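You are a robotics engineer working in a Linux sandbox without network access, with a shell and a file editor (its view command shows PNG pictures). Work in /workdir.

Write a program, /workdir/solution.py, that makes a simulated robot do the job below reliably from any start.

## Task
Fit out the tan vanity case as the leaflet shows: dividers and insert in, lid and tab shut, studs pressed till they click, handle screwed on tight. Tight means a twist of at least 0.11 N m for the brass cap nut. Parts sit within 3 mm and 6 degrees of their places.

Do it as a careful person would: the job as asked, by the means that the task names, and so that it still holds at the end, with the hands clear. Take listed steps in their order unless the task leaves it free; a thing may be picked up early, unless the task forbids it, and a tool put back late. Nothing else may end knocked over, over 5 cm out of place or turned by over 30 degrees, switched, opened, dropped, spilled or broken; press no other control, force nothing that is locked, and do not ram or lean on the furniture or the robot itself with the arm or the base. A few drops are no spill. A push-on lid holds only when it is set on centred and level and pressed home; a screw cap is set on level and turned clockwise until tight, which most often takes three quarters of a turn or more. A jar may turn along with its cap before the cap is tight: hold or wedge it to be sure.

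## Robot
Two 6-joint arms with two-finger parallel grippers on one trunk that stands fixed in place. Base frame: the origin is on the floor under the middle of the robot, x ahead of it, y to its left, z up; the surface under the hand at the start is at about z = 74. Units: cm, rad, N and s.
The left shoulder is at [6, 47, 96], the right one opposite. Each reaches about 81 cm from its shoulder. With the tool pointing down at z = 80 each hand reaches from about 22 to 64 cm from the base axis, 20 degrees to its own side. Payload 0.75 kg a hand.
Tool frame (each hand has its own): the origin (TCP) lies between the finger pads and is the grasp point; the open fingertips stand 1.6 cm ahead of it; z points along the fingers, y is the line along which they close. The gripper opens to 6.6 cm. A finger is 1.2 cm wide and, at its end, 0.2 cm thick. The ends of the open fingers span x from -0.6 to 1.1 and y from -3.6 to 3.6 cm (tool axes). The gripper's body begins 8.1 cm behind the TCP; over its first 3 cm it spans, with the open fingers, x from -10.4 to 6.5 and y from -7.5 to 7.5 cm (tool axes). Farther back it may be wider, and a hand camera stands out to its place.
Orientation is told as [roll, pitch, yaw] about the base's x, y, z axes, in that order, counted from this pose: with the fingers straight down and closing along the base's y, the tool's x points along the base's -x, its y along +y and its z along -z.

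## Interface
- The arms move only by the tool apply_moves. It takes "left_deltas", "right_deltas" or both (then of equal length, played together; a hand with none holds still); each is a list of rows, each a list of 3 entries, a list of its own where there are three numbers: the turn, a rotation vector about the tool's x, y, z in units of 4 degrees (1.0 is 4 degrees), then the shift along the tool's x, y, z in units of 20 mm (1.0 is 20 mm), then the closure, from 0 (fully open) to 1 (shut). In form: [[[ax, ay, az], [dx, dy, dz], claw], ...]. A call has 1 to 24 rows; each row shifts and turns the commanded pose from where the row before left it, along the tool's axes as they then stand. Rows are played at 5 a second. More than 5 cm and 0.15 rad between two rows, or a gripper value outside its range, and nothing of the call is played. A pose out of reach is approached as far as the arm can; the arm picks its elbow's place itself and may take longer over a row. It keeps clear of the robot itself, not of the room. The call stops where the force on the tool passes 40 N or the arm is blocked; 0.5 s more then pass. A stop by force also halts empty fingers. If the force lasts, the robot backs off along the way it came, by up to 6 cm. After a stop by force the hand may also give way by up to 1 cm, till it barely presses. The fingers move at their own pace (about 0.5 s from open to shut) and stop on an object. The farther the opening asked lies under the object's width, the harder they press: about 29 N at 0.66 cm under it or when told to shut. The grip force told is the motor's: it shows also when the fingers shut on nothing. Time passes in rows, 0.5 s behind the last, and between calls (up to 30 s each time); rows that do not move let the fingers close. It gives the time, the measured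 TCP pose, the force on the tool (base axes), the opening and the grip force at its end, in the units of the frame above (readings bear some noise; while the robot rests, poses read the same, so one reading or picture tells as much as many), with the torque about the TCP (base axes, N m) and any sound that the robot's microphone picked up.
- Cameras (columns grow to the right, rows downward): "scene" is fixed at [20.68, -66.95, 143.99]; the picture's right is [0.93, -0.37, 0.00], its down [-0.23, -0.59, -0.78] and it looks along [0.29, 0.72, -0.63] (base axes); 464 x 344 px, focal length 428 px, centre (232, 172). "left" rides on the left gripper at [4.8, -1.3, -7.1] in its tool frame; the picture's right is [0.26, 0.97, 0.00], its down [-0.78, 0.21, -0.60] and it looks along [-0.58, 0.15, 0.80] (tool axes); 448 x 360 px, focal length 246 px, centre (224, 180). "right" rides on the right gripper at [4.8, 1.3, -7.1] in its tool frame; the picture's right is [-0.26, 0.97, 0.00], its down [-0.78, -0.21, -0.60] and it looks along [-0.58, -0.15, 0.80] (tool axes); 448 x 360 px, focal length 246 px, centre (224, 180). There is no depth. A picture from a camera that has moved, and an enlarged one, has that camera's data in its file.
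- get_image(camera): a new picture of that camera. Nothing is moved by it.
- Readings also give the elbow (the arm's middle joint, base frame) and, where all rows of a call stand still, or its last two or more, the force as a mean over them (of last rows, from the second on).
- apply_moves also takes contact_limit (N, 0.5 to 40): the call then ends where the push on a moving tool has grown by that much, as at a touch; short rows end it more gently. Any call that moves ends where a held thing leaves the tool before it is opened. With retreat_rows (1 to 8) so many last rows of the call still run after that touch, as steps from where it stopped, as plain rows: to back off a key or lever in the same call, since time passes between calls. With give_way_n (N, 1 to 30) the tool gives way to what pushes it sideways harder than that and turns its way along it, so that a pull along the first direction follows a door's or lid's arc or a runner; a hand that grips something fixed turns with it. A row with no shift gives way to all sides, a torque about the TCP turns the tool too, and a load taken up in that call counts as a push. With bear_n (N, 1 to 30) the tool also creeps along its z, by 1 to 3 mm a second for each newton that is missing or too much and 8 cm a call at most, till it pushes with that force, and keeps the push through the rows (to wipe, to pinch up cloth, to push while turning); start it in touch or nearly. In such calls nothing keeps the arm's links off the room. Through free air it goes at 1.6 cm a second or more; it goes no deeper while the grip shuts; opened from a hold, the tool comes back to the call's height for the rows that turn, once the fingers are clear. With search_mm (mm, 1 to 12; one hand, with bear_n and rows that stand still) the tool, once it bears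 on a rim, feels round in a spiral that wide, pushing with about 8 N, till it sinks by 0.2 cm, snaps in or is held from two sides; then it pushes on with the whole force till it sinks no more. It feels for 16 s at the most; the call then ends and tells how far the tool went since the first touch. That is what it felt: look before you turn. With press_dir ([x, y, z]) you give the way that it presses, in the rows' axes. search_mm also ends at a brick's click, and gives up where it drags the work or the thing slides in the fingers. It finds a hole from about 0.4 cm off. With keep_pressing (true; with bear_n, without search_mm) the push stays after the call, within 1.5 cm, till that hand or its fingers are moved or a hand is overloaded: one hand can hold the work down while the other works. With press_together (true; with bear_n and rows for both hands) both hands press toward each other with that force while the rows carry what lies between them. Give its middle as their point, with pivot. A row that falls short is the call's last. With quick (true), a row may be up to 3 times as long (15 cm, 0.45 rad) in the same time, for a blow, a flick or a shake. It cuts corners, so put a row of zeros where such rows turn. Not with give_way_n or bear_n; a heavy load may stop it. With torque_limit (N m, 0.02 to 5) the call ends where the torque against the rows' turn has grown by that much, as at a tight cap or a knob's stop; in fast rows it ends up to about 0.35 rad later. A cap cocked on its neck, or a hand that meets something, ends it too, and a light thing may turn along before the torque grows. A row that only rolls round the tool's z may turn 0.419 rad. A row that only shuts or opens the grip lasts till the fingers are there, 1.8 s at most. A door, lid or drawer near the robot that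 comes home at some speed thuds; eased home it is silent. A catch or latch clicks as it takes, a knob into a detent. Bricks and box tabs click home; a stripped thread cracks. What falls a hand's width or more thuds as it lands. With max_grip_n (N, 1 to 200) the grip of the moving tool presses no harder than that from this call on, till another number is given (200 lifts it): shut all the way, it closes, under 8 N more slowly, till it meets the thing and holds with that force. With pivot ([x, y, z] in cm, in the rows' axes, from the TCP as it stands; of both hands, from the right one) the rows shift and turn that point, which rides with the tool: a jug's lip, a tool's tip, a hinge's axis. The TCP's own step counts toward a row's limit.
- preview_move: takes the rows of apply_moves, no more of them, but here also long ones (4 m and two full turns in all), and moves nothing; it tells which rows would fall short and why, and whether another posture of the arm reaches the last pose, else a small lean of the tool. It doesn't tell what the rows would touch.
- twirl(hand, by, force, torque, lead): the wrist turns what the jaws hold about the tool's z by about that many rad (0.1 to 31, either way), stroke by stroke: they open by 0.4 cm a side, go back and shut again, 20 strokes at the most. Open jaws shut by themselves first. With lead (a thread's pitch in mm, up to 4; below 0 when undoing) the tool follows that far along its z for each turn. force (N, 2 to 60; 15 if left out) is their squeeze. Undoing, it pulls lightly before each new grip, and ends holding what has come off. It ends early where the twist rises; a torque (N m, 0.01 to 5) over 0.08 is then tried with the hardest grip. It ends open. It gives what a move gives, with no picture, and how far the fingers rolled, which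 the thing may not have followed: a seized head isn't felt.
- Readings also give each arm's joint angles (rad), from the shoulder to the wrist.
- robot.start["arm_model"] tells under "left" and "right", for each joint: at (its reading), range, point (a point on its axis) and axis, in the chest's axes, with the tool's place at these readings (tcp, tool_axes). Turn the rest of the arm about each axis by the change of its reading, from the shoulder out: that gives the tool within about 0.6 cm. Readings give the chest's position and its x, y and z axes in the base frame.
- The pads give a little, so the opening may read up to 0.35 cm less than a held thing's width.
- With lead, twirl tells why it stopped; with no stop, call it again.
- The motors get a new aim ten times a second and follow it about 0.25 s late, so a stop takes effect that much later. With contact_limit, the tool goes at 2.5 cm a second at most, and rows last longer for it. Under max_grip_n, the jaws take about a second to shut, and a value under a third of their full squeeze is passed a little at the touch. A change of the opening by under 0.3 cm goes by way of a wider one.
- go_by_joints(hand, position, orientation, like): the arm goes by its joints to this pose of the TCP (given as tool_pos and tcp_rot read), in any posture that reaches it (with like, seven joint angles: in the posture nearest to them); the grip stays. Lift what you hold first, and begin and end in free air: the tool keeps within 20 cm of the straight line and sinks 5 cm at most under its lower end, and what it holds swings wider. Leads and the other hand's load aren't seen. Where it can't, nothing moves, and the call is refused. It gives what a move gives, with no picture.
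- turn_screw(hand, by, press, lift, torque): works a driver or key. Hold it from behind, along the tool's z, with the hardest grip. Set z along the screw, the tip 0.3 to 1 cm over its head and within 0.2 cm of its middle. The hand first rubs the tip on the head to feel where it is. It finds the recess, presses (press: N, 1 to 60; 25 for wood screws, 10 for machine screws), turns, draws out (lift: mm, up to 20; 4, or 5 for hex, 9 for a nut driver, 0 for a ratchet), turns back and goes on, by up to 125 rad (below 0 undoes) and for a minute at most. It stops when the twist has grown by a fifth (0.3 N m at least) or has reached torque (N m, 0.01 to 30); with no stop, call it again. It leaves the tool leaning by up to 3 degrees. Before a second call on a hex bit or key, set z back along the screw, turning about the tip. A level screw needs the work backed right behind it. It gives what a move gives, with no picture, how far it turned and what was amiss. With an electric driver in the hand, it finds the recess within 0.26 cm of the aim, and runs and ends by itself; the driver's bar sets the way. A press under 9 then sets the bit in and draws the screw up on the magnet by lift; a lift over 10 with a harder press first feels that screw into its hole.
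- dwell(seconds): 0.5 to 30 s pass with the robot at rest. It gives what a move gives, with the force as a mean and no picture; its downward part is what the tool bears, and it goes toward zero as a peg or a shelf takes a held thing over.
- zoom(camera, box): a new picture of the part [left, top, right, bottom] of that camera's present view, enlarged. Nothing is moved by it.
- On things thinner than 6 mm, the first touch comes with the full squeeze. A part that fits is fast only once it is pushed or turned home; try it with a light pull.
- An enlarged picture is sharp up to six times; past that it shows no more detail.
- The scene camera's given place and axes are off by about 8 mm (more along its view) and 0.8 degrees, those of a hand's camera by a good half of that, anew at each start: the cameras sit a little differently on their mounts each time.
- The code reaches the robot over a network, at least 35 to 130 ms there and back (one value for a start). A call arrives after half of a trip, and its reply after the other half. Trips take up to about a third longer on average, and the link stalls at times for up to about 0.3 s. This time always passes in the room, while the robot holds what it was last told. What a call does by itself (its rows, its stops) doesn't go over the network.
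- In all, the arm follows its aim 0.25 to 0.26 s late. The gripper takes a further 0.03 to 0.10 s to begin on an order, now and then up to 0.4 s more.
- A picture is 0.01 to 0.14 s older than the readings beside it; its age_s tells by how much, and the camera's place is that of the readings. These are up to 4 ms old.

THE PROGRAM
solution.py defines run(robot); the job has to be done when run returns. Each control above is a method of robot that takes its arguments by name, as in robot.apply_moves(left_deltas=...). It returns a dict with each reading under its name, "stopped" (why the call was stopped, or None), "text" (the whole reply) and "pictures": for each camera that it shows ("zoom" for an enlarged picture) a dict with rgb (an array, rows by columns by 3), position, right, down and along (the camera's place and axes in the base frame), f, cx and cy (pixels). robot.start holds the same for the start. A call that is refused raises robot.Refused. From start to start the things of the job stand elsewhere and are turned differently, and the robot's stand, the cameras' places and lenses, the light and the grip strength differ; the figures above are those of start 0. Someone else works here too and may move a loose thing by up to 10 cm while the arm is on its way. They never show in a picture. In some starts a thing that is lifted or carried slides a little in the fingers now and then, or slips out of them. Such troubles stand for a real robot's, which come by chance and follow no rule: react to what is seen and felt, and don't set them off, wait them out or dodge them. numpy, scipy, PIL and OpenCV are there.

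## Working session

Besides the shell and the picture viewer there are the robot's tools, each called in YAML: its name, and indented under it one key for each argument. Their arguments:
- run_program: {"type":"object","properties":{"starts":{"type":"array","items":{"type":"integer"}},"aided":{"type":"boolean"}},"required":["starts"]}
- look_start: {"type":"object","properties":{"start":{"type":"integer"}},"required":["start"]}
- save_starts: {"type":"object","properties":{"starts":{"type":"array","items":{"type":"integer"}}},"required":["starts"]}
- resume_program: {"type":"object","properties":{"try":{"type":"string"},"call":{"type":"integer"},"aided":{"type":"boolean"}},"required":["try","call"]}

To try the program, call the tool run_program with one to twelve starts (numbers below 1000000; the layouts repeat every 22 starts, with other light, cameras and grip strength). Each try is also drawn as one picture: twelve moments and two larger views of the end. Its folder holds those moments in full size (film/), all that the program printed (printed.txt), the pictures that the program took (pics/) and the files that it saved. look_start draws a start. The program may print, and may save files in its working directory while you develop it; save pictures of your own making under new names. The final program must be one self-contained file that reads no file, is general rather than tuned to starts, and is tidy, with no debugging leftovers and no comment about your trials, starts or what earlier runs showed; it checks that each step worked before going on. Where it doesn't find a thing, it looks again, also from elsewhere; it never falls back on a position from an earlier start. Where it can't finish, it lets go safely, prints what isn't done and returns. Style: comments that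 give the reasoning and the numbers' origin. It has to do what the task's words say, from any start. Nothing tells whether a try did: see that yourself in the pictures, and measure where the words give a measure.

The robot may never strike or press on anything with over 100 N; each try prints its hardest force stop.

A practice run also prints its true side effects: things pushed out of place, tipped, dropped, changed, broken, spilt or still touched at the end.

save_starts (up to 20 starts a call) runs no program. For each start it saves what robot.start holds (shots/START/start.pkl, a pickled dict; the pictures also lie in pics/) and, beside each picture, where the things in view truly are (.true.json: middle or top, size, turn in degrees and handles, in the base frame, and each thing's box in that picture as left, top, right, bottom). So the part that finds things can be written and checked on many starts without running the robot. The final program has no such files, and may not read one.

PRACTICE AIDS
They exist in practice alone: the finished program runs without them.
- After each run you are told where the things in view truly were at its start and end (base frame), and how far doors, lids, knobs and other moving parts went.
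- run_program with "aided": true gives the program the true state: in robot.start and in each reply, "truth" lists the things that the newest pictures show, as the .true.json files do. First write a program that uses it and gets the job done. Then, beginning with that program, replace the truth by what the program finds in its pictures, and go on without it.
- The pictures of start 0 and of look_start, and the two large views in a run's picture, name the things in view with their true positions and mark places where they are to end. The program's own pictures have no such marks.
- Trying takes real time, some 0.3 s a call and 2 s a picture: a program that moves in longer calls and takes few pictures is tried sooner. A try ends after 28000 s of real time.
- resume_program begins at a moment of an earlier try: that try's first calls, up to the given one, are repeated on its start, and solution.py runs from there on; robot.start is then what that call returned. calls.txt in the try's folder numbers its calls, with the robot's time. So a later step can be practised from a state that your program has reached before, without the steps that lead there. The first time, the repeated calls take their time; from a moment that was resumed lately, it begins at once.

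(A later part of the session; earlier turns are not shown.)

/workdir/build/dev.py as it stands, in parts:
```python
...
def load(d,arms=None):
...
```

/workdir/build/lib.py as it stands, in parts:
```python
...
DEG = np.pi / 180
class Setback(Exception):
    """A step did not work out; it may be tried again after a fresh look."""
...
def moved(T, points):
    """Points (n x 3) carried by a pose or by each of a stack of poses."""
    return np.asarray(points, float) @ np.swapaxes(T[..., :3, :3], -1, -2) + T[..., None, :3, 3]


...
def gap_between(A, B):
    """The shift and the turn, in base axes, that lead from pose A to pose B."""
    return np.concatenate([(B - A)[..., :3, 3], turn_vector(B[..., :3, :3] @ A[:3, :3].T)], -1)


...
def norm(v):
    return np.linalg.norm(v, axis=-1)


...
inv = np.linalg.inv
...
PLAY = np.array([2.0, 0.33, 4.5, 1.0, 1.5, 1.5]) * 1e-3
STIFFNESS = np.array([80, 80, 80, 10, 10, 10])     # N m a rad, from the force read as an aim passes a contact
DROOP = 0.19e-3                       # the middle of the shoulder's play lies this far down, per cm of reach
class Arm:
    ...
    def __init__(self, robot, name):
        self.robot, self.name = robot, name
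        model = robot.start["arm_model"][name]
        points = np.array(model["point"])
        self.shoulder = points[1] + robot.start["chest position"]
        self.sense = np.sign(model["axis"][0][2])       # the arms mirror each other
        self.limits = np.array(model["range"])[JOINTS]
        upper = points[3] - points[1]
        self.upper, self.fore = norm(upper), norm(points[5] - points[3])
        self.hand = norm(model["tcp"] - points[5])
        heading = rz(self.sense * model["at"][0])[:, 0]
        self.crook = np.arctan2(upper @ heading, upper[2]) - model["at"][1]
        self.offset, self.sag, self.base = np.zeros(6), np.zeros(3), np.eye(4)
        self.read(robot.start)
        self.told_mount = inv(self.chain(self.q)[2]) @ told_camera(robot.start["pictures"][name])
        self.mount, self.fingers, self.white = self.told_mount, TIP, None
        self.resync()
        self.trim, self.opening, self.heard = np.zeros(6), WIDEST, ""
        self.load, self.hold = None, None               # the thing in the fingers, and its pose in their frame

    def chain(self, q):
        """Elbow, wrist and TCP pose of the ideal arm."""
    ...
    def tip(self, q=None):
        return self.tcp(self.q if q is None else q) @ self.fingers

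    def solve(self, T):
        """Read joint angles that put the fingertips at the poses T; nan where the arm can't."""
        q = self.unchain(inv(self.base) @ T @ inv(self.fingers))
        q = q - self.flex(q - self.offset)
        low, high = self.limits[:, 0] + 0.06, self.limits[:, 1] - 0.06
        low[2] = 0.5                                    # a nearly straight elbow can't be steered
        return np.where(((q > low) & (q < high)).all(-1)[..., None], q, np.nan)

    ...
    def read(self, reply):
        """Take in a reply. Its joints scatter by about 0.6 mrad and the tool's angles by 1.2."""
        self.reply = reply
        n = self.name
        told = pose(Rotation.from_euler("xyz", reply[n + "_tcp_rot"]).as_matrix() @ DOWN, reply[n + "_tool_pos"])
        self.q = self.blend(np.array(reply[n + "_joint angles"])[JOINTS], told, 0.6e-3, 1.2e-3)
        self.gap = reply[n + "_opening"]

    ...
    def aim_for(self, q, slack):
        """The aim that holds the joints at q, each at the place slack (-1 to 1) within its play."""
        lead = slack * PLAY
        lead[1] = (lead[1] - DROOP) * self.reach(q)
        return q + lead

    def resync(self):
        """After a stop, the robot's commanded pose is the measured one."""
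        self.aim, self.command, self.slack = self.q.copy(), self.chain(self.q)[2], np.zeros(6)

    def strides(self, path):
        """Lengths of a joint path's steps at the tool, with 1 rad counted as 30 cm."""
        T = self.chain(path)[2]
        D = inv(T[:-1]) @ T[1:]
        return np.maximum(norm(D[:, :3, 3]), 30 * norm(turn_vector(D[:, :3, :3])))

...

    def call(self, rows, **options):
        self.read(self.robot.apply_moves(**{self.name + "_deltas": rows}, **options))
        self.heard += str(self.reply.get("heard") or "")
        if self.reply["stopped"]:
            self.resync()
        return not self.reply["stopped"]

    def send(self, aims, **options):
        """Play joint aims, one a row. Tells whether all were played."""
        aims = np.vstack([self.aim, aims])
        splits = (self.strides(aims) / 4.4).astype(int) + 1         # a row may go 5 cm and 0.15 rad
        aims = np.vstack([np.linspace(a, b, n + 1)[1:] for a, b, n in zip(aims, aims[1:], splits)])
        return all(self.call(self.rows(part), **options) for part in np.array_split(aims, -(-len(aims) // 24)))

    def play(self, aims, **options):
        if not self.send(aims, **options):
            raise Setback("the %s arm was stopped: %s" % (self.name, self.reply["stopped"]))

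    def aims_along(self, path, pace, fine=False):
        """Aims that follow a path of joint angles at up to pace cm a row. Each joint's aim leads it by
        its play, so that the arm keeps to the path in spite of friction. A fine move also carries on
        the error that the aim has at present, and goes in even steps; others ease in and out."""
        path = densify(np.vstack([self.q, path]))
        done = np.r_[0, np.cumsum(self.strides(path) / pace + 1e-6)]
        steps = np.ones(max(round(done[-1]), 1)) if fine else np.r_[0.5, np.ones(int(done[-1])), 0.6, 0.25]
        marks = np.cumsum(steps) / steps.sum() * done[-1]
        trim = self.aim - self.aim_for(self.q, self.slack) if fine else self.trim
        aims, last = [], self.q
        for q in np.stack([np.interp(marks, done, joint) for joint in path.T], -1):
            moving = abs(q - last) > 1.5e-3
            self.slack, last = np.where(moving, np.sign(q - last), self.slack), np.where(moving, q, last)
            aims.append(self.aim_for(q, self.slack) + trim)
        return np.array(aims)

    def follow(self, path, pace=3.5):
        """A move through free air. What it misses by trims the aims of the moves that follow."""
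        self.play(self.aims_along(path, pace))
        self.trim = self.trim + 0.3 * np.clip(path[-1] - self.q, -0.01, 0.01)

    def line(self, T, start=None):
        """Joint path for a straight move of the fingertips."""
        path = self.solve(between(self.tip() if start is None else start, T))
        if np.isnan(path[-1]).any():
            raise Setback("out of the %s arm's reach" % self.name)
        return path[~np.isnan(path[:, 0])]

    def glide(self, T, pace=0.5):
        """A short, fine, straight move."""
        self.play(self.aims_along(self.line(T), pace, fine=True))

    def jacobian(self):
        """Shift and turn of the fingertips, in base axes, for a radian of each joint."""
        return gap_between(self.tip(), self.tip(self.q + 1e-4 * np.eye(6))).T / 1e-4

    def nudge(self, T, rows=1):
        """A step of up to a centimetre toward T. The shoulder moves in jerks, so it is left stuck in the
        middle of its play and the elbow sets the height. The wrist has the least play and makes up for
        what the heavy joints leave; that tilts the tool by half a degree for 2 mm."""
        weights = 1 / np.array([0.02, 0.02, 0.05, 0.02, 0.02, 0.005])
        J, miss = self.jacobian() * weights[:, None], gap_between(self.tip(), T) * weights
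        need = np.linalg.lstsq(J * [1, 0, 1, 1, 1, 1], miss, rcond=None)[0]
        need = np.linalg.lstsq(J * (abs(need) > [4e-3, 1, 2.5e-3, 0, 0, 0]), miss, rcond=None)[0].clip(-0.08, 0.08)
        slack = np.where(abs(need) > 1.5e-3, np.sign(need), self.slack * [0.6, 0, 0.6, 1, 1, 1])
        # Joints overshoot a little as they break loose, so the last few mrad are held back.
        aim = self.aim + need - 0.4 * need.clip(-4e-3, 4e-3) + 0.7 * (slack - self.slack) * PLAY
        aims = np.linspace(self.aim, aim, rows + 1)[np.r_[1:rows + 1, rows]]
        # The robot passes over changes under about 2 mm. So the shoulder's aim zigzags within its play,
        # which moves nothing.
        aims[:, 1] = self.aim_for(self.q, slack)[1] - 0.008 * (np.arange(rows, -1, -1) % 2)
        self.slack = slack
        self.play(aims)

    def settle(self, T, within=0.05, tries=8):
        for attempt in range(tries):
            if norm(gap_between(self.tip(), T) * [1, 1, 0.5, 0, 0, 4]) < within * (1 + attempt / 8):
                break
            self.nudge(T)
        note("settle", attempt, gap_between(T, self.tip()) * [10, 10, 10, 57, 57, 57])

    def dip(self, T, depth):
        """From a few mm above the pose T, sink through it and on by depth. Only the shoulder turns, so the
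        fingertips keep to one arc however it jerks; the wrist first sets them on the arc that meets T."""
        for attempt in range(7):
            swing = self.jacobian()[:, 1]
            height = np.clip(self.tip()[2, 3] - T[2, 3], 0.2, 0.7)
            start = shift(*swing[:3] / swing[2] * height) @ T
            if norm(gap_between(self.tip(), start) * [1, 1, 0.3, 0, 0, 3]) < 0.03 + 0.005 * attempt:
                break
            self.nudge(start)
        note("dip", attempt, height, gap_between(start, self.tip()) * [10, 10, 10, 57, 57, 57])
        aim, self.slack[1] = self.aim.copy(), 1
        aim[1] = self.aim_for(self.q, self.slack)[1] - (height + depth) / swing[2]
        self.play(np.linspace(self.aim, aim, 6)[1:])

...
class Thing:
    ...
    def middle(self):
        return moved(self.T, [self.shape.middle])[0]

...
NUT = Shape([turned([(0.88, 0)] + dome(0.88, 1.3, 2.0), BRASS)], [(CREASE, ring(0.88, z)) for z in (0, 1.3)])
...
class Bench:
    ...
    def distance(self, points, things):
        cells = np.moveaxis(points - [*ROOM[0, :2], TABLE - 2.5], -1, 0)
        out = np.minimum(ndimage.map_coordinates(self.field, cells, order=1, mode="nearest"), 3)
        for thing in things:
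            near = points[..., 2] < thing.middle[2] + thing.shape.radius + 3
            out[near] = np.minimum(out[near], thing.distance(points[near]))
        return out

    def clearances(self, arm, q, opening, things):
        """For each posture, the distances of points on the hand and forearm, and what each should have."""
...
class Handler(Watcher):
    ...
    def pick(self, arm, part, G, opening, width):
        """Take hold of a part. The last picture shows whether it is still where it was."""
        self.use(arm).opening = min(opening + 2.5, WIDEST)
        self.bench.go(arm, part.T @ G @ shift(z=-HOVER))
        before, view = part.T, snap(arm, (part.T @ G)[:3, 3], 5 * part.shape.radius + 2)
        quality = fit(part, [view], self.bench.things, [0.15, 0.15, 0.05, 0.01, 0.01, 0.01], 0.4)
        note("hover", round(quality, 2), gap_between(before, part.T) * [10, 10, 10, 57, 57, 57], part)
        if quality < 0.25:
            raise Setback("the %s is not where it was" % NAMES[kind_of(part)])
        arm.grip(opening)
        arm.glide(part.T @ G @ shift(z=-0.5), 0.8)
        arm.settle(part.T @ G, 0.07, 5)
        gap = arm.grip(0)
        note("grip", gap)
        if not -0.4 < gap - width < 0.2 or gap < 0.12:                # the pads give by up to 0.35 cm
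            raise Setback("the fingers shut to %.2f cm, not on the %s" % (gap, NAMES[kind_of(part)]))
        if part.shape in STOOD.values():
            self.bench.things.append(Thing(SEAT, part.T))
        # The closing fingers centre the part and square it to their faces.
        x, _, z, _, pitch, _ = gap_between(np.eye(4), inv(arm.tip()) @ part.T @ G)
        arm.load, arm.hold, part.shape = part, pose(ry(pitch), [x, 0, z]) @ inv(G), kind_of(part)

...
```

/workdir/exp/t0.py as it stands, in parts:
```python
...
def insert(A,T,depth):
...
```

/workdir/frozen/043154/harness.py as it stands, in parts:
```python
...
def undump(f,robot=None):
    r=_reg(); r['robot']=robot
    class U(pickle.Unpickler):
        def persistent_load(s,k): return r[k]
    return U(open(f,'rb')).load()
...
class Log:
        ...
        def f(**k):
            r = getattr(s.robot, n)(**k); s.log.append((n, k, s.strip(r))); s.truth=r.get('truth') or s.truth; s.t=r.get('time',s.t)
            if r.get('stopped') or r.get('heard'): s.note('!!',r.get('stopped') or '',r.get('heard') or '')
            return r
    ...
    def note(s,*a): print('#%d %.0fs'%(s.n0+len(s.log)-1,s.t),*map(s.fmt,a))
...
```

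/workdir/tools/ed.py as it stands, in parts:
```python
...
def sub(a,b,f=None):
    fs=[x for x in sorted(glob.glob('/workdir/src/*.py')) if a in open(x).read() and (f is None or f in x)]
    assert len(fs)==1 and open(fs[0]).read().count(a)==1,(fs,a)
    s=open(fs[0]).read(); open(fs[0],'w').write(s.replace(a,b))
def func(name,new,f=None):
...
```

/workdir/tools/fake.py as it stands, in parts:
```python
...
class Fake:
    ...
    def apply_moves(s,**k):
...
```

```bash
cd /workdir/build; python - <<'E'
from dev import *
def show(run,a,b):
    log=pickle.load(open('/workdir/runs/%s/log.pkl'%run,'rb')); o=[]
    for i in range(a,b):
        n,k,r=log[i]
        if n!='apply_moves' or r['left_opening']>2: continue
        tp=np.array(r['left_tool_pos']); s=min([t for t in r['truth'] if t['name'].endswith('cap nut')],key=lambda t:norm(tp-t['centre'])); c=[t for t in r['truth'] if t['name'].endswith('vanity case')][0]
        o.append('%.0f/%.0f/%.0f:%.2f'%(r['left_tcp_rot'][2]/DEG,s['yaw']-c['yaw'],c['yaw'],r['left_torque'][2]))
    print(run,'grip',r['left_finger_force'],log[b-4][2]['left_finger_force'],' '.join(o)); print()
show('029_start3',692,723); show('029_start3',833,867); show('029_start5',601,636); show('029_start5',717,751); show('029_start6',784,815); show('029_start6',880,895)
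log=pickle.load(open('/workdir/runs/029_start5/log.pkl','rb')); print([t for t in log[750][2]['truth'] if 'nut' in t['name']])
E
```

```text
029_start3 grip 33.1 33.6 140/-76/12:-0.03 -151/-5/11:-0.17 -150/-5/11:-0.11 -103/-6/12:0.01 -102/-5/12:-0.10 -105/-7/12:0.12 -109/-11/12:0.15 -113/-14/12:0.16 -117/-18/12:0.15 -121/-22/12:0.12 -125/-26/12:0.20 -128/-29/12:0.18 -128/-29/12:-0.18 -103/-29/11:0.00 -102/-29/11:0.08 -104/-31/11:0.21 -108/-35/11:0.25 -112/-39/11:0.20 -116/-43/11:0.27 -120/-47/11:0.29 -124/-51/11:0.23 -128/-55/11:0.24 -128/-56/11:-0.18 -128/-56/11:-0.12

029_start3 grip 32.5 32.9 146/-17/9:0.03 -12/-176/9:-0.10 -11/-176/9:-0.02 -12/-176/9:0.02 -10/-177/9:0.08 -13/-180/9:0.21 -17/-183/9:0.28 -21/-187/9:0.26 -25/169/9:0.29 -29/166/9:0.28 -32/162/9:0.34 -36/159/9:0.47 -36/158/9:-0.11 -36/159/11:-0.03 -34/157/11:0.09 -37/154/11:0.21 -41/150/11:0.29 -45/147/11:0.37 -49/143/11:0.31 -53/139/11:0.34 -57/135/11:0.38 -61/131/11:0.37 -61/131/11:-0.09 -61/131/11:-0.04

029_start5 grip 32.6 32.8 134/-199/176:-0.01 128/-206/176:-0.15 129/-205/176:-0.01 129/-205/176:0.04 130/-206/177:-0.05 127/-208/177:0.14 123/-212/177:0.21 120/-216/177:0.24 116/-220/177:0.22 112/-223/177:0.24 108/-227/176:0.20 104/-230/176:0.28 104/-231/177:-0.09 104/-231/177:0.00 105/-231/177:-0.06 102/-233/177:0.18 98/-237/177:0.23 95/-241/177:0.29 91/-243/177:0.28 87/-246/177:0.32 83/-250/177:0.29 79/-253/177:0.29 79/-253/177:-0.11 79/-253/177:-0.09

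029_start5 grip 33.0 33.3 128/-286/171:-0.01 -116/-178/173:-0.09 -116/-178/173:-0.06 -114/-177/173:-0.05 -114/-177/173:-0.17 -116/-179/173:0.04 -120/-183/173:0.03 -124/-187/173:0.07 -128/-190/172:0.10 -132/-193/172:0.06 -136/-197/172:0.06 -140/-202/172:0.10 -140/-202/172:-0.13 -114/-202/173:-0.01 -113/-202/173:-0.09 -116/-205/173:0.06 -119/-208/173:0.10 -123/-212/173:0.08 -127/-216/173:0.08 -131/-220/173:0.16 -135/-224/173:0.17 -139/-228/173:0.18 -139/-228/173:-0.13 -139/-228/173:-0.11

029_start6 grip 27.2 27.3 124/-130/144:0.01 -35/-288/142:-0.08 -35/-288/142:-0.06 -35/-288/142:0.03 -34/-288/142:0.04 -37/-291/142:0.18 -41/-294/142:0.20 -45/-298/142:0.27 -48/-302/142:0.35 -50/-304/142:0.63 -54/-307/142:0.64 -57/-311/142:0.69 -58/-311/142:-0.03 -57/-311/142:0.02 -56/-311/142:0.04 -59/-314/142:0.18 -63/-317/142:0.24 -66/-321/142:0.32 -70/35/142:0.41 -73/32/142:0.50 -77/29/142:0.49 -81/26/141:0.50 -81/26/141:-0.02 -81/26/141:0.01

029_start6 grip 19.8 0.0 126/-80/140:-0.01 172/-35/139:0.00 172/-35/139:-0.01 127/-35/139:0.01 173/12/139:-0.01 173/13/139:0.00 126/35/138:0.00 21/-35/134:-0.01

[{'name': 'brass cap nut', 'centre': [41.0, 24.3, 85.3], 'size': [1.8, 1.8, 2.0], 'yaw': -55.0, 'tilt': 0, 'foot_top_z': [84.3, 86.3]}, {'name': 'brass cap nut', 'centre': [52.9, 22.8, 85.3], 'size': [1.8, 1.8, 2.0], 'yaw': -80.0, 'tilt': 0, 'foot_top_z': [84.3, 86.3]}]
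```

```bash
cd /workdir/build; python - <<'E'
from dev import *
def show(run,verbose=False):
    try: log=pickle.load(open('/workdir/runs/%s/log.pkl'%run,'rb'))
    except Exception as e: return
    o=[];last=None;tot=0;pc=None
    for i,(n,k,r) in enumerate(log):
        if 'left_tool_pos' not in r or not r.get('truth'): continue
        tp=np.array(r['left_tool_pos']); l=[t for t in r['truth'] if t['name'].endswith('cap nut') and 85<t['centre'][2]<86.4 and norm(tp-t['centre'])<3]; c=[t for t in r['truth'] if t['name'].endswith('vanity case')]
        if not l or not c: continue
        s=l[0]; y=s['yaw']-c[0]['yaw']; q=r['left_joint angles'][6]/DEG
        if pc is None or norm(np.array(s['centre'])-pc)>5: o.append('\n  NUT'); tot=0; last=None
        pc=np.array(s['centre'])
        if last:
            dq=(q-last[1])*(r['left_opening']<2 and last[2]<2); d=(y-last[0]-dq+180)%360-180+dq; tot+=d
            if abs(dq)>(3 if verbose else 10): o.append('%s%.0f(%.0f/%.0f z%.1f M%.2f%s)'%('' if n=='apply_moves' else n,-tot,-d,-dq,s['centre'][2]-80,r['left_torque'][2],'S' if r['stopped'] else ''))
        last=(y,q,r['left_opening'])
    if o: print(run,' '.join(o)[:2600])
for r in (3,5,6): show('029_start%d'%r)
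for r in range(19,25): show('%03d_start5'%r,True)
E
```

```text
029_start3 
  NUT 
  NUT 281(281/278 z5.8 M0.03) 601(320/314 z5.8 M-0.07) 924(320/314 z5.7 M0.05) 1242(318/314 z5.7 M0.03) 1559(316/315 z5.5 M0.05) 1874(315/315 z5.4 M-0.02) 2163(289/290 z5.3 M-0.17S) 
  NUT 
  NUT 120(120/122 z5.9 M0.03) 434(314/315 z5.8 M0.04) 749(315/315 z5.8 M0.02) 1063(315/315 z5.9 M-0.01) 1376(314/314 z5.8 M0.00) 1689(314/314 z5.5 M0.01) 2003(315/315 z5.4 M-0.02) 2161(159/157 z5.3 M-0.10S)
029_start5 
  NUT 270(270/269 z5.8 M0.05) 584(313/314 z5.8 M0.03) 900(316/315 z5.7 M-0.01) 1214(314/315 z5.6 M-0.01) 1528(313/314 z5.5 M0.01) 1843(315/315 z5.4 M0.03) 2157(314/315 z5.4 M0.09) 
  NUT 64(64/65 z5.9 M0.01) 378(316/315 z5.9 M-0.01) 689(313/314 z5.7 M0.04) 1001(313/314 z5.7 M0.00) 1313(313/315 z5.6 M-0.03) 1626(313/315 z5.6 M0.04) 1917(314/315 z5.5 M0.00) 2168(252/244 z5.4 M-0.09S)
029_start6 
  NUT 125(125/125 z5.9 M0.02) 439(314/314 z5.9 M0.05) 754(315/315 z5.7 M0.02) 1069(315/314 z5.6 M0.01) 1382(313/314 z5.6 M0.04) 1697(315/315 z5.5 M0.03) 2011(314/314 z5.5 M0.00) 2169(158/159 z5.3 M-0.08S) 
  NUT 229(229/240 z5.8 M0.02) 542(313/314 z5.8 M-0.02) 857(315/315 z5.7 M-0.03) 1171(315/315 z5.6 M0.08) 1486(315/314 z5.6 M-0.05) 1801(315/314 z5.6 M0.00) 2114(313/314 z5.5 M-0.01) 2161(70/105 z5.3 M-0.01S)
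021_start5 
  NUT 26(26/27 z5.9 M0.05) 53(27/28 z5.9 M0.07) 80(27/28 z5.9 M0.02) 108(28/27 z5.9 M0.04) 136(28/28 z5.9 M0.03) 162(26/27 z5.9 M0.04) 190(28/28 z5.9 M0.03) 218(28/27 z5.9 M0.02) 246(28/28 z5.8 M0.01) 275(29/28 z5.8 M0.00)
022_start5 
  NUT 146(148/157 z5.8 M0.06) 304(158/158 z5.8 M0.03) 461(156/157 z5.8 M-0.03) 618(157/157 z5.7 M0.00) 776(157/157 z5.6 M0.02) 934(158/157 z5.6 M0.01) 1081(158/157 z5.6 M0.06) 1241(160/158 z5.6 M0.03) 1402(162/157 z5.4 M0.01) 1562(160/157 z5.4 M-0.01) 1578(-0/157 z5.4 M0.00) 1576(-2/158 z5.4 M0.02) 
  NUT -0(-0/158 z5.4 M-0.04) -0(-0/157 z5.4 M0.00) 9(-0/157 z5.4 M0.02) 9(-0/158 z5.4 M0.02) 18(-0/157 z5.4 M0.06) 18(-0/158 z5.4 M-0.02)
023_start5 
  NUT 123(160/161 z5.8 M0.04) 277(154/154 z5.9 M-0.02) 439(162/162 z5.8 M0.01) 591(152/153 z5.9 M-0.03) 752(161/161 z5.6 M0.05) 905(153/154 z5.6 M0.04) 1065(160/162 z5.5 M0.04) 1218(153/153 z5.5 M0.09) 1379(161/161 z5.5 M0.09) 1532(153/154 z5.5 M-0.05) 1691(159/162 z5.4 M0.07) 1845(154/153 z5.3 M0.04) 1891(54/56 z5.3 M-0.14S)
024_start5 
  NUT -0(-0/4 z5.3 M0.23) 1(1/4 z5.3 M0.19) 1(-0/4 z5.3 M0.19) 2(1/4 z5.3 M0.10) 2(-0/4 z5.3 M0.15) 2(-0/4 z5.3 M0.16) 2(-0/4 z5.3 M0.11) 2(-0/3 z5.3 M0.15) 2(-0/4 z5.3 M0.09) 2(-0/5 z5.3 M-0.01) 3(-0/5 z5.3 M0.11) 3(-0/4 z5.3 M0.15) 3(-0/4 z5.3 M0.18) 3(-0/5 z5.3 M0.12) 3(-0/4 z5.3 M0.07) 3(-0/4 z5.3 M-0.02) 3(-0/4 z5.3 M0.03) 3(-0/4 z5.3 M0.03) 3(-0/4 z5.3 M0.04) 3(-0/4 z5.3 M0.07) 3(-0/4 z5.3 M0.02) 3(-0/4 z5.3 M-0.01) 3(0/4 z5.3 M0.05) 3(-0/4 z5.3 M0.06) 3(-0/4 z5.3 M0.07) 3(-0/4 z5.3 M0.03) 3(-0/4 z5.3 M0.03)
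```

```bash
cd /workdir/build; grep -h ' hover ' ../runs/02[689]*/out.txt | awk '{for(i=5;i<=NF;i++) if($i ~ /^[A-Z][a-z]?\[/){split($i,a,"[");k=a[1];break}; q[k]=q[k]" "$4} END{for(k in q) print k,q[k]}'; python - <<'E'
from dev import *
run='029_start10'
J,start=undump(sorted(glob.glob('/workdir/runs/%s/ck_*'%run))[2]); A=J.left
log=pickle.load(open('/workdir/runs/%s/log.pkl'%run,'rb'))
for i in (173,174,176,177,181):
    r=log[i][2]; A.read(r); d,w=J.bench.clearances(A,A.q[None],0.4,[J.case]); k=d[0].argmin()
    tab=[t for t in r['truth'] if 'tab' in t['name']]
    print(i,r['left_force'],d.min().round(2),k,moved(inv(J.case.T),[A.tip()[:3,3]]),'hand x in case',(inv(J.case.T)@A.tip())[:3,0],tab)
E
```

```text
N  0.44 0.44 0.35 0.40 0.34 0.40 0.30 0.43 0.39 0.40 0.36 0.39
Ha  0.78 0.77 0.74 0.79 0.79 0.75 0.77
In  0.70 0.67 0.73 0.25 0.80 0.63 0.71 0.66
C  0.57 0.54 0.60 0.58 0.51 0.57 0.62 0.57 0.66 0.71 0.58 0.60 0.72
S  0.52 0.57 0.60 0.66 0.56 0.29 0.61 0.32 0.46 0.49 0.58 0.64 0.57 0.58 0.56 0.57 0.63 0.59 0.51 0.57 0.57 0.51 0.55 0.57 0.48 0.59
Sh  0.45 0.52 0.49 0.47 0.42 0.44 0.51
Lo  0.38 0.45 0.49 0.42 0.44 0.36 0.37 0.45 0.41 0.44 0.45 0.51 0.45 0.41 0.47
Ca  0.63 0.66 0.72 0.66 0.60 0.67 0.62 0.78 0.77 0.66 0.66 0.63 0.66 0.65 0.62 0.67 0.57 0.66 0.61 0.66 0.66 0.74
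173 [3.0, -1.7, -0.7] 1.35 118 [[ 0.02 -1.06 11.6 ]] hand x in case [-0.01 -1.    0.07] [{'name': 'closing tab', 'centre': [47.6, 31.1, 94.6], 'moves': 'turns', 'axis': [-0.98, 0.18, 0.0], 'pivot': [47.6, 31.6, 92.7], 'now': 64.5, 'shut_open': [0.0, 100.0]}]
174 [1.9, 0.0, 6.3] 0.92 84 [[ 0.08 -0.8   9.86]] hand x in case [ 0.   -0.99  0.17] [{'name': 'closing tab', 'centre': [47.5, 31.0, 94.0], 'moves': 'turns', 'axis': [-0.98, 0.18, 0.0], 'pivot': [47.8, 32.3, 92.5], 'now': 33.8, 'shut_open': [0.0, 100.0]}]
176 [-2.7, 4.1, 14.5] -0.03 84 [[ 0.27 -0.46  8.77]] hand x in case [ 0.01 -0.99  0.16] [{'name': 'closing tab', 'centre': [47.7, 31.5, 93.4], 'moves': 'turns', 'axis': [-0.99, 0.17, 0.0], 'pivot': [47.9, 33.1, 92.3], 'now': 16.5, 'shut_open': [0.0, 100.0]}]
177 [-6.2, 8.1, 18.4] -0.24 84 [[ 0.4  -0.72  8.64]] hand x in case [-0.01 -0.99  0.17] [{'name': 'closing tab', 'centre': [47.8, 31.3, 93.2], 'moves': 'turns', 'axis': [-0.98, 0.17, 0.0], 'pivot': [48.0, 33.0, 92.2], 'now': 13.4, 'shut_open': [0.0, 100.0]}]
181 [-10.8, 7.7, 28.2] -0.05 118 [[ 0.39 -1.36  8.72]] hand x in case [ 0.02 -0.98  0.18] [{'name': 'closing tab', 'centre': [47.2, 30.7, 93.2], 'moves': 'turns', 'axis': [-0.99, 0.17, 0.0], 'pivot': [47.5, 32.4, 92.2], 'now': 11.1, 'shut_open': [0.0, 100.0]}]
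```

```bash
cd /workdir; cat tools/ed.py; python - <<'E'
import sys; sys.path.insert(0,'/workdir/tools'); from ed import *
sub("STIFFNESS = np.array([80, 80, 80, 10, 10, 10])     # N m a rad,","STIFFNESS = np.repeat([340, 45], 3)   # N m a rad,")
sub("        self.trim, self.opening, self.heard = np.zeros(6), WIDEST, \"\"\n","        self.opening, self.heard = WIDEST, \"\"\n")
func('call','''    def call(self, rows, **options):
        try:
            self.read(self.robot.apply_moves(**{self.name + "_deltas": rows}, **options))
        except self.robot.Refused as refusal:
            self.resync()
            raise Setback("a move was refused: %s" % refusal)
        self.heard += str(self.reply.get("heard") or "")
        if self.reply["stopped"] or "out of reach" in self.reply["text"]:
            self.resync()
        return not self.reply["stopped"]
''')
sub("(self.strides(aims) / 4.4)","(self.strides(aims) / 4.1)")
sub('''        trim = self.aim - self.aim_for(self.q, self.slack) if fine else self.trim
''','''        trim = self.bounded(self.aim - self.aim_for(self.q, self.slack)) * fine
''')
sub('''    def aims_along(''','''    @staticmethod
    def bounded(error):
        """So much of an aim's error as friction can explain. The rest comes from a touch, and must not add up."""
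        most = np.array([8, 8, 12, 15, 15, 15]) * 1e-3
        return error.clip(-most, most)

    def aims_along(''')
func('follow','''    def follow(self, path, pace=3.5):
        """A move through free air. The robot never tells its commanded pose, and rows only add to it. So what
        the move misses by corrects our idea of that pose: wholly if it is more than friction explains."""
        self.play(self.aims_along(path, pace))
        miss = self.strides(np.array([self.q, path[-1]]))[0]
        self.aim = self.aim + np.clip(miss, 0.3, 1) * (self.q - path[-1])
        self.command = self.chain(self.aim)[2]
        if miss > 0.7:
            note("missed", miss, (self.q - path[-1]) * 1e3)
            self.play(self.aims_along(path[-1:], 1.0))
''')
func('nudge','''    def nudge(self, T, rows=1):
        """A step of a few mm toward T. The shoulder moves in jerks, so it is left stuck in the middle of its
        play. The wrist has the least play and makes up for what the heavy joints leave; that tilts the tool
        by half a degree for 2 mm."""
        weights = 1 / np.array([0.02, 0.02, 0.1, 0.02, 0.02, 0.005])
        J, miss = self.jacobian() * weights[:, None], gap_between(self.tip(), T) * weights
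        need = np.linalg.lstsq(J * [1, 0, 1, 1, 1, 1], miss, rcond=None)[0]
        need = np.linalg.lstsq(J * (abs(need) > [4e-3, 1, 2.5e-3, 0, 0, 0]), miss, rcond=None)[0].clip(-0.05, 0.05)
        slack = np.where(abs(need) > 1.5e-3, np.sign(need), self.slack * [0.6, 0, 0.6, 1, 1, 1])
        aim = self.aim_for(self.q, self.slack)
        # Joints overshoot a little as they break loose, so the last few mrad are held back.
        aim += self.bounded(self.aim - aim) + need - 0.4 * need.clip(-4e-3, 4e-3) + 0.7 * (slack - self.slack) * PLAY
        aims = np.linspace(self.aim, aim, rows + 1)[np.r_[1:rows + 1, rows]]
        # The robot passes over changes under about 2 mm. So the shoulder's aim zigzags within its play,
        # which moves nothing.
        aims[:, 1] = self.aim_for(self.q, slack)[1] - 0.008 * (np.arange(rows, -1, -1) % 2)
        self.slack = slack
        self.play(aims)

    def close_in(self, T, attempt):
        """The shoulder joins in only if it is off by more than its jerks, and less readily each time."""
        if abs(self.solve(T)[1] - self.q[1]) > 0.006 + 0.003 * attempt:
            self.glide(T, 0.3)
        else:
            self.nudge(T)
''')
sub('''                break
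            self.nudge(T)
''','''                break
            self.close_in(T, attempt)
''')
sub("            self.nudge(start)\n","            self.close_in(start, attempt + 1)\n")
sub('''        for thing in things:
            near = points[..., 2] < thing.middle[2]''','''        # The robot's own deck and the arms' footings, as far as preview_move keeps the hand off them.
        x, y, z = np.moveaxis(points, -1, 0)
        out = np.min([out, np.maximum(x - 16.5, z - 83), np.maximum(np.hypot(x - 6, abs(y) - 47) - 9, z - 125)], 0)
        for thing in things:
            near = z < thing.middle[2]''')
sub('''        if quality < 0.25:
            raise Setback("the %s is not where it was"''','''        if quality < max(0.25, part.quality / 2) or norm((part.T - before)[:3, 3]) > 0.45:
            raise Setback("the %s is not where it was"''')
E
grep -n "trim" src/*; cd build; ../tools/mk; V=1 ../tools/fk 8 2>&1 | grep -v -e settle -e hold -e sits -e worked -e swung -e ' case 0' | cut -c1-150 | head -30
```

```text
import re,glob
def sub(a,b,f=None):
    fs=[x for x in sorted(glob.glob('/workdir/src/*.py')) if a in open(x).read() and (f is None or f in x)]
    assert len(fs)==1 and open(fs[0]).read().count(a)==1,(fs,a)
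    s=open(fs[0]).read(); open(fs[0],'w').write(s.replace(a,b))
def func(name,new,f=None):
    "replace a whole def (method or function) by new text"
    pat=re.compile(r'^( *)def %s\(.*?\n(?=\n*(?:\1(?![ \n])|[^ \n]|\Z))'%name,re.S|re.M)
    fs=[x for x in sorted(glob.glob('/workdir/src/*.py')) if re.search(r'^ {0,4}def %s\('%name,open(x).read(),re.M) and (f is None or f in x)]
    assert len(fs)==1,(fs,name)
    L=open(fs[0]).read().split('\n'); i=next(k for k,l in enumerate(L) if re.match(r' {0,4}def %s\('%name,l)); ind=len(L[i])-len(L[i].lstrip()); j=i+1
    while j<len(L) and (not L[j].strip() or len(L[j])-len(L[j].lstrip())>ind): j+=1
    while not L[j-1].strip(): j-=1
    new=new.strip('\n')
    L[i:j+(0 if new else 1)]=new.split('\n') if new else []; open(fs[0],'w').write('\n'.join(L))
src/10_arm.py:167:        trim = self.bounded(self.aim - self.aim_for(self.q, self.slack)) * fine
src/10_arm.py:172:            aims.append(self.aim_for(q, self.slack) + trim)
#0 0s case move inf 3.05 Ca[32 20 77.88] y168.0 t0 [0.17 -5.22 5.36] Ha[32.52 21.5 75.51] y0.4 t0
#0 0s confirm 0.60 Ha[32.52 21.5 75.51] y0.4 t0
#0 0s relay left 1.29 [56 28 74] 0.00 0.00
#0 0s hover 0.60 [0 0 0 0 0 0] Ha[32.52 21.5 75.51] y0.4 t0
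#0 0s grip 1.42
#0 0s hover 0.60 [0 0 0 0 0 0] Ca[40.95 7.84 77.88] y-80.5 t0
#0 0s grip 0.50
#0 0s down [0.01 0.01 -0.11] [6.1, -0.9, 2.2]
#0 0s confirm 0.60 Lo[42.11 33.83 76.8] y-26.4 t0
#0 0s fetch 0.03 0.00
#0 0s hover 0.60 [0 0 0 0 0 0] Lo[42.11 33.83 76.8] y-26.4 t0
#0 0s grip 0.30
#0 0s confirm 0.60 Sh[40.13 29.88 76.78] y-26.4 t0
#0 0s fetch 0.08 0.00
#0 0s hover 0.60 [0 0 0 0 0 0] Sh[40.13 29.88 76.78] y-26.4 t0
#0 0s grip 0.30
#0 0s confirm 0.60 In[26.77 2.47 75.31] y-93.3 t0
#0 0s fetch 0.02 0.00
#0 0s hover 0.60 [0 0 0 0 0 0] In[26.77 2.47 75.31] y-93.3 t0
#0 0s grip 1.22
the insert: no clear way for the left arm
#0 0s angles 102.00 84.00
#0 0s way 3 0.05
#0 0s lid 2.90 [-0.01 -0.01 -0]
#0 0s read case [0.1 0.6] ?[32.01 19.98 73.98] y168.0 t0
#0 0s angles -0.00 84.00
#0 0s way 6 0.75
#0 0s read case [0.1 0.6] ?[32.01 19.98 73.98] y168.0 t0
#0 0s angles -0.00 -0.00
#0 0s confirm 0.60 S[50.79 17.5 74.85] y-16.0 t0
```

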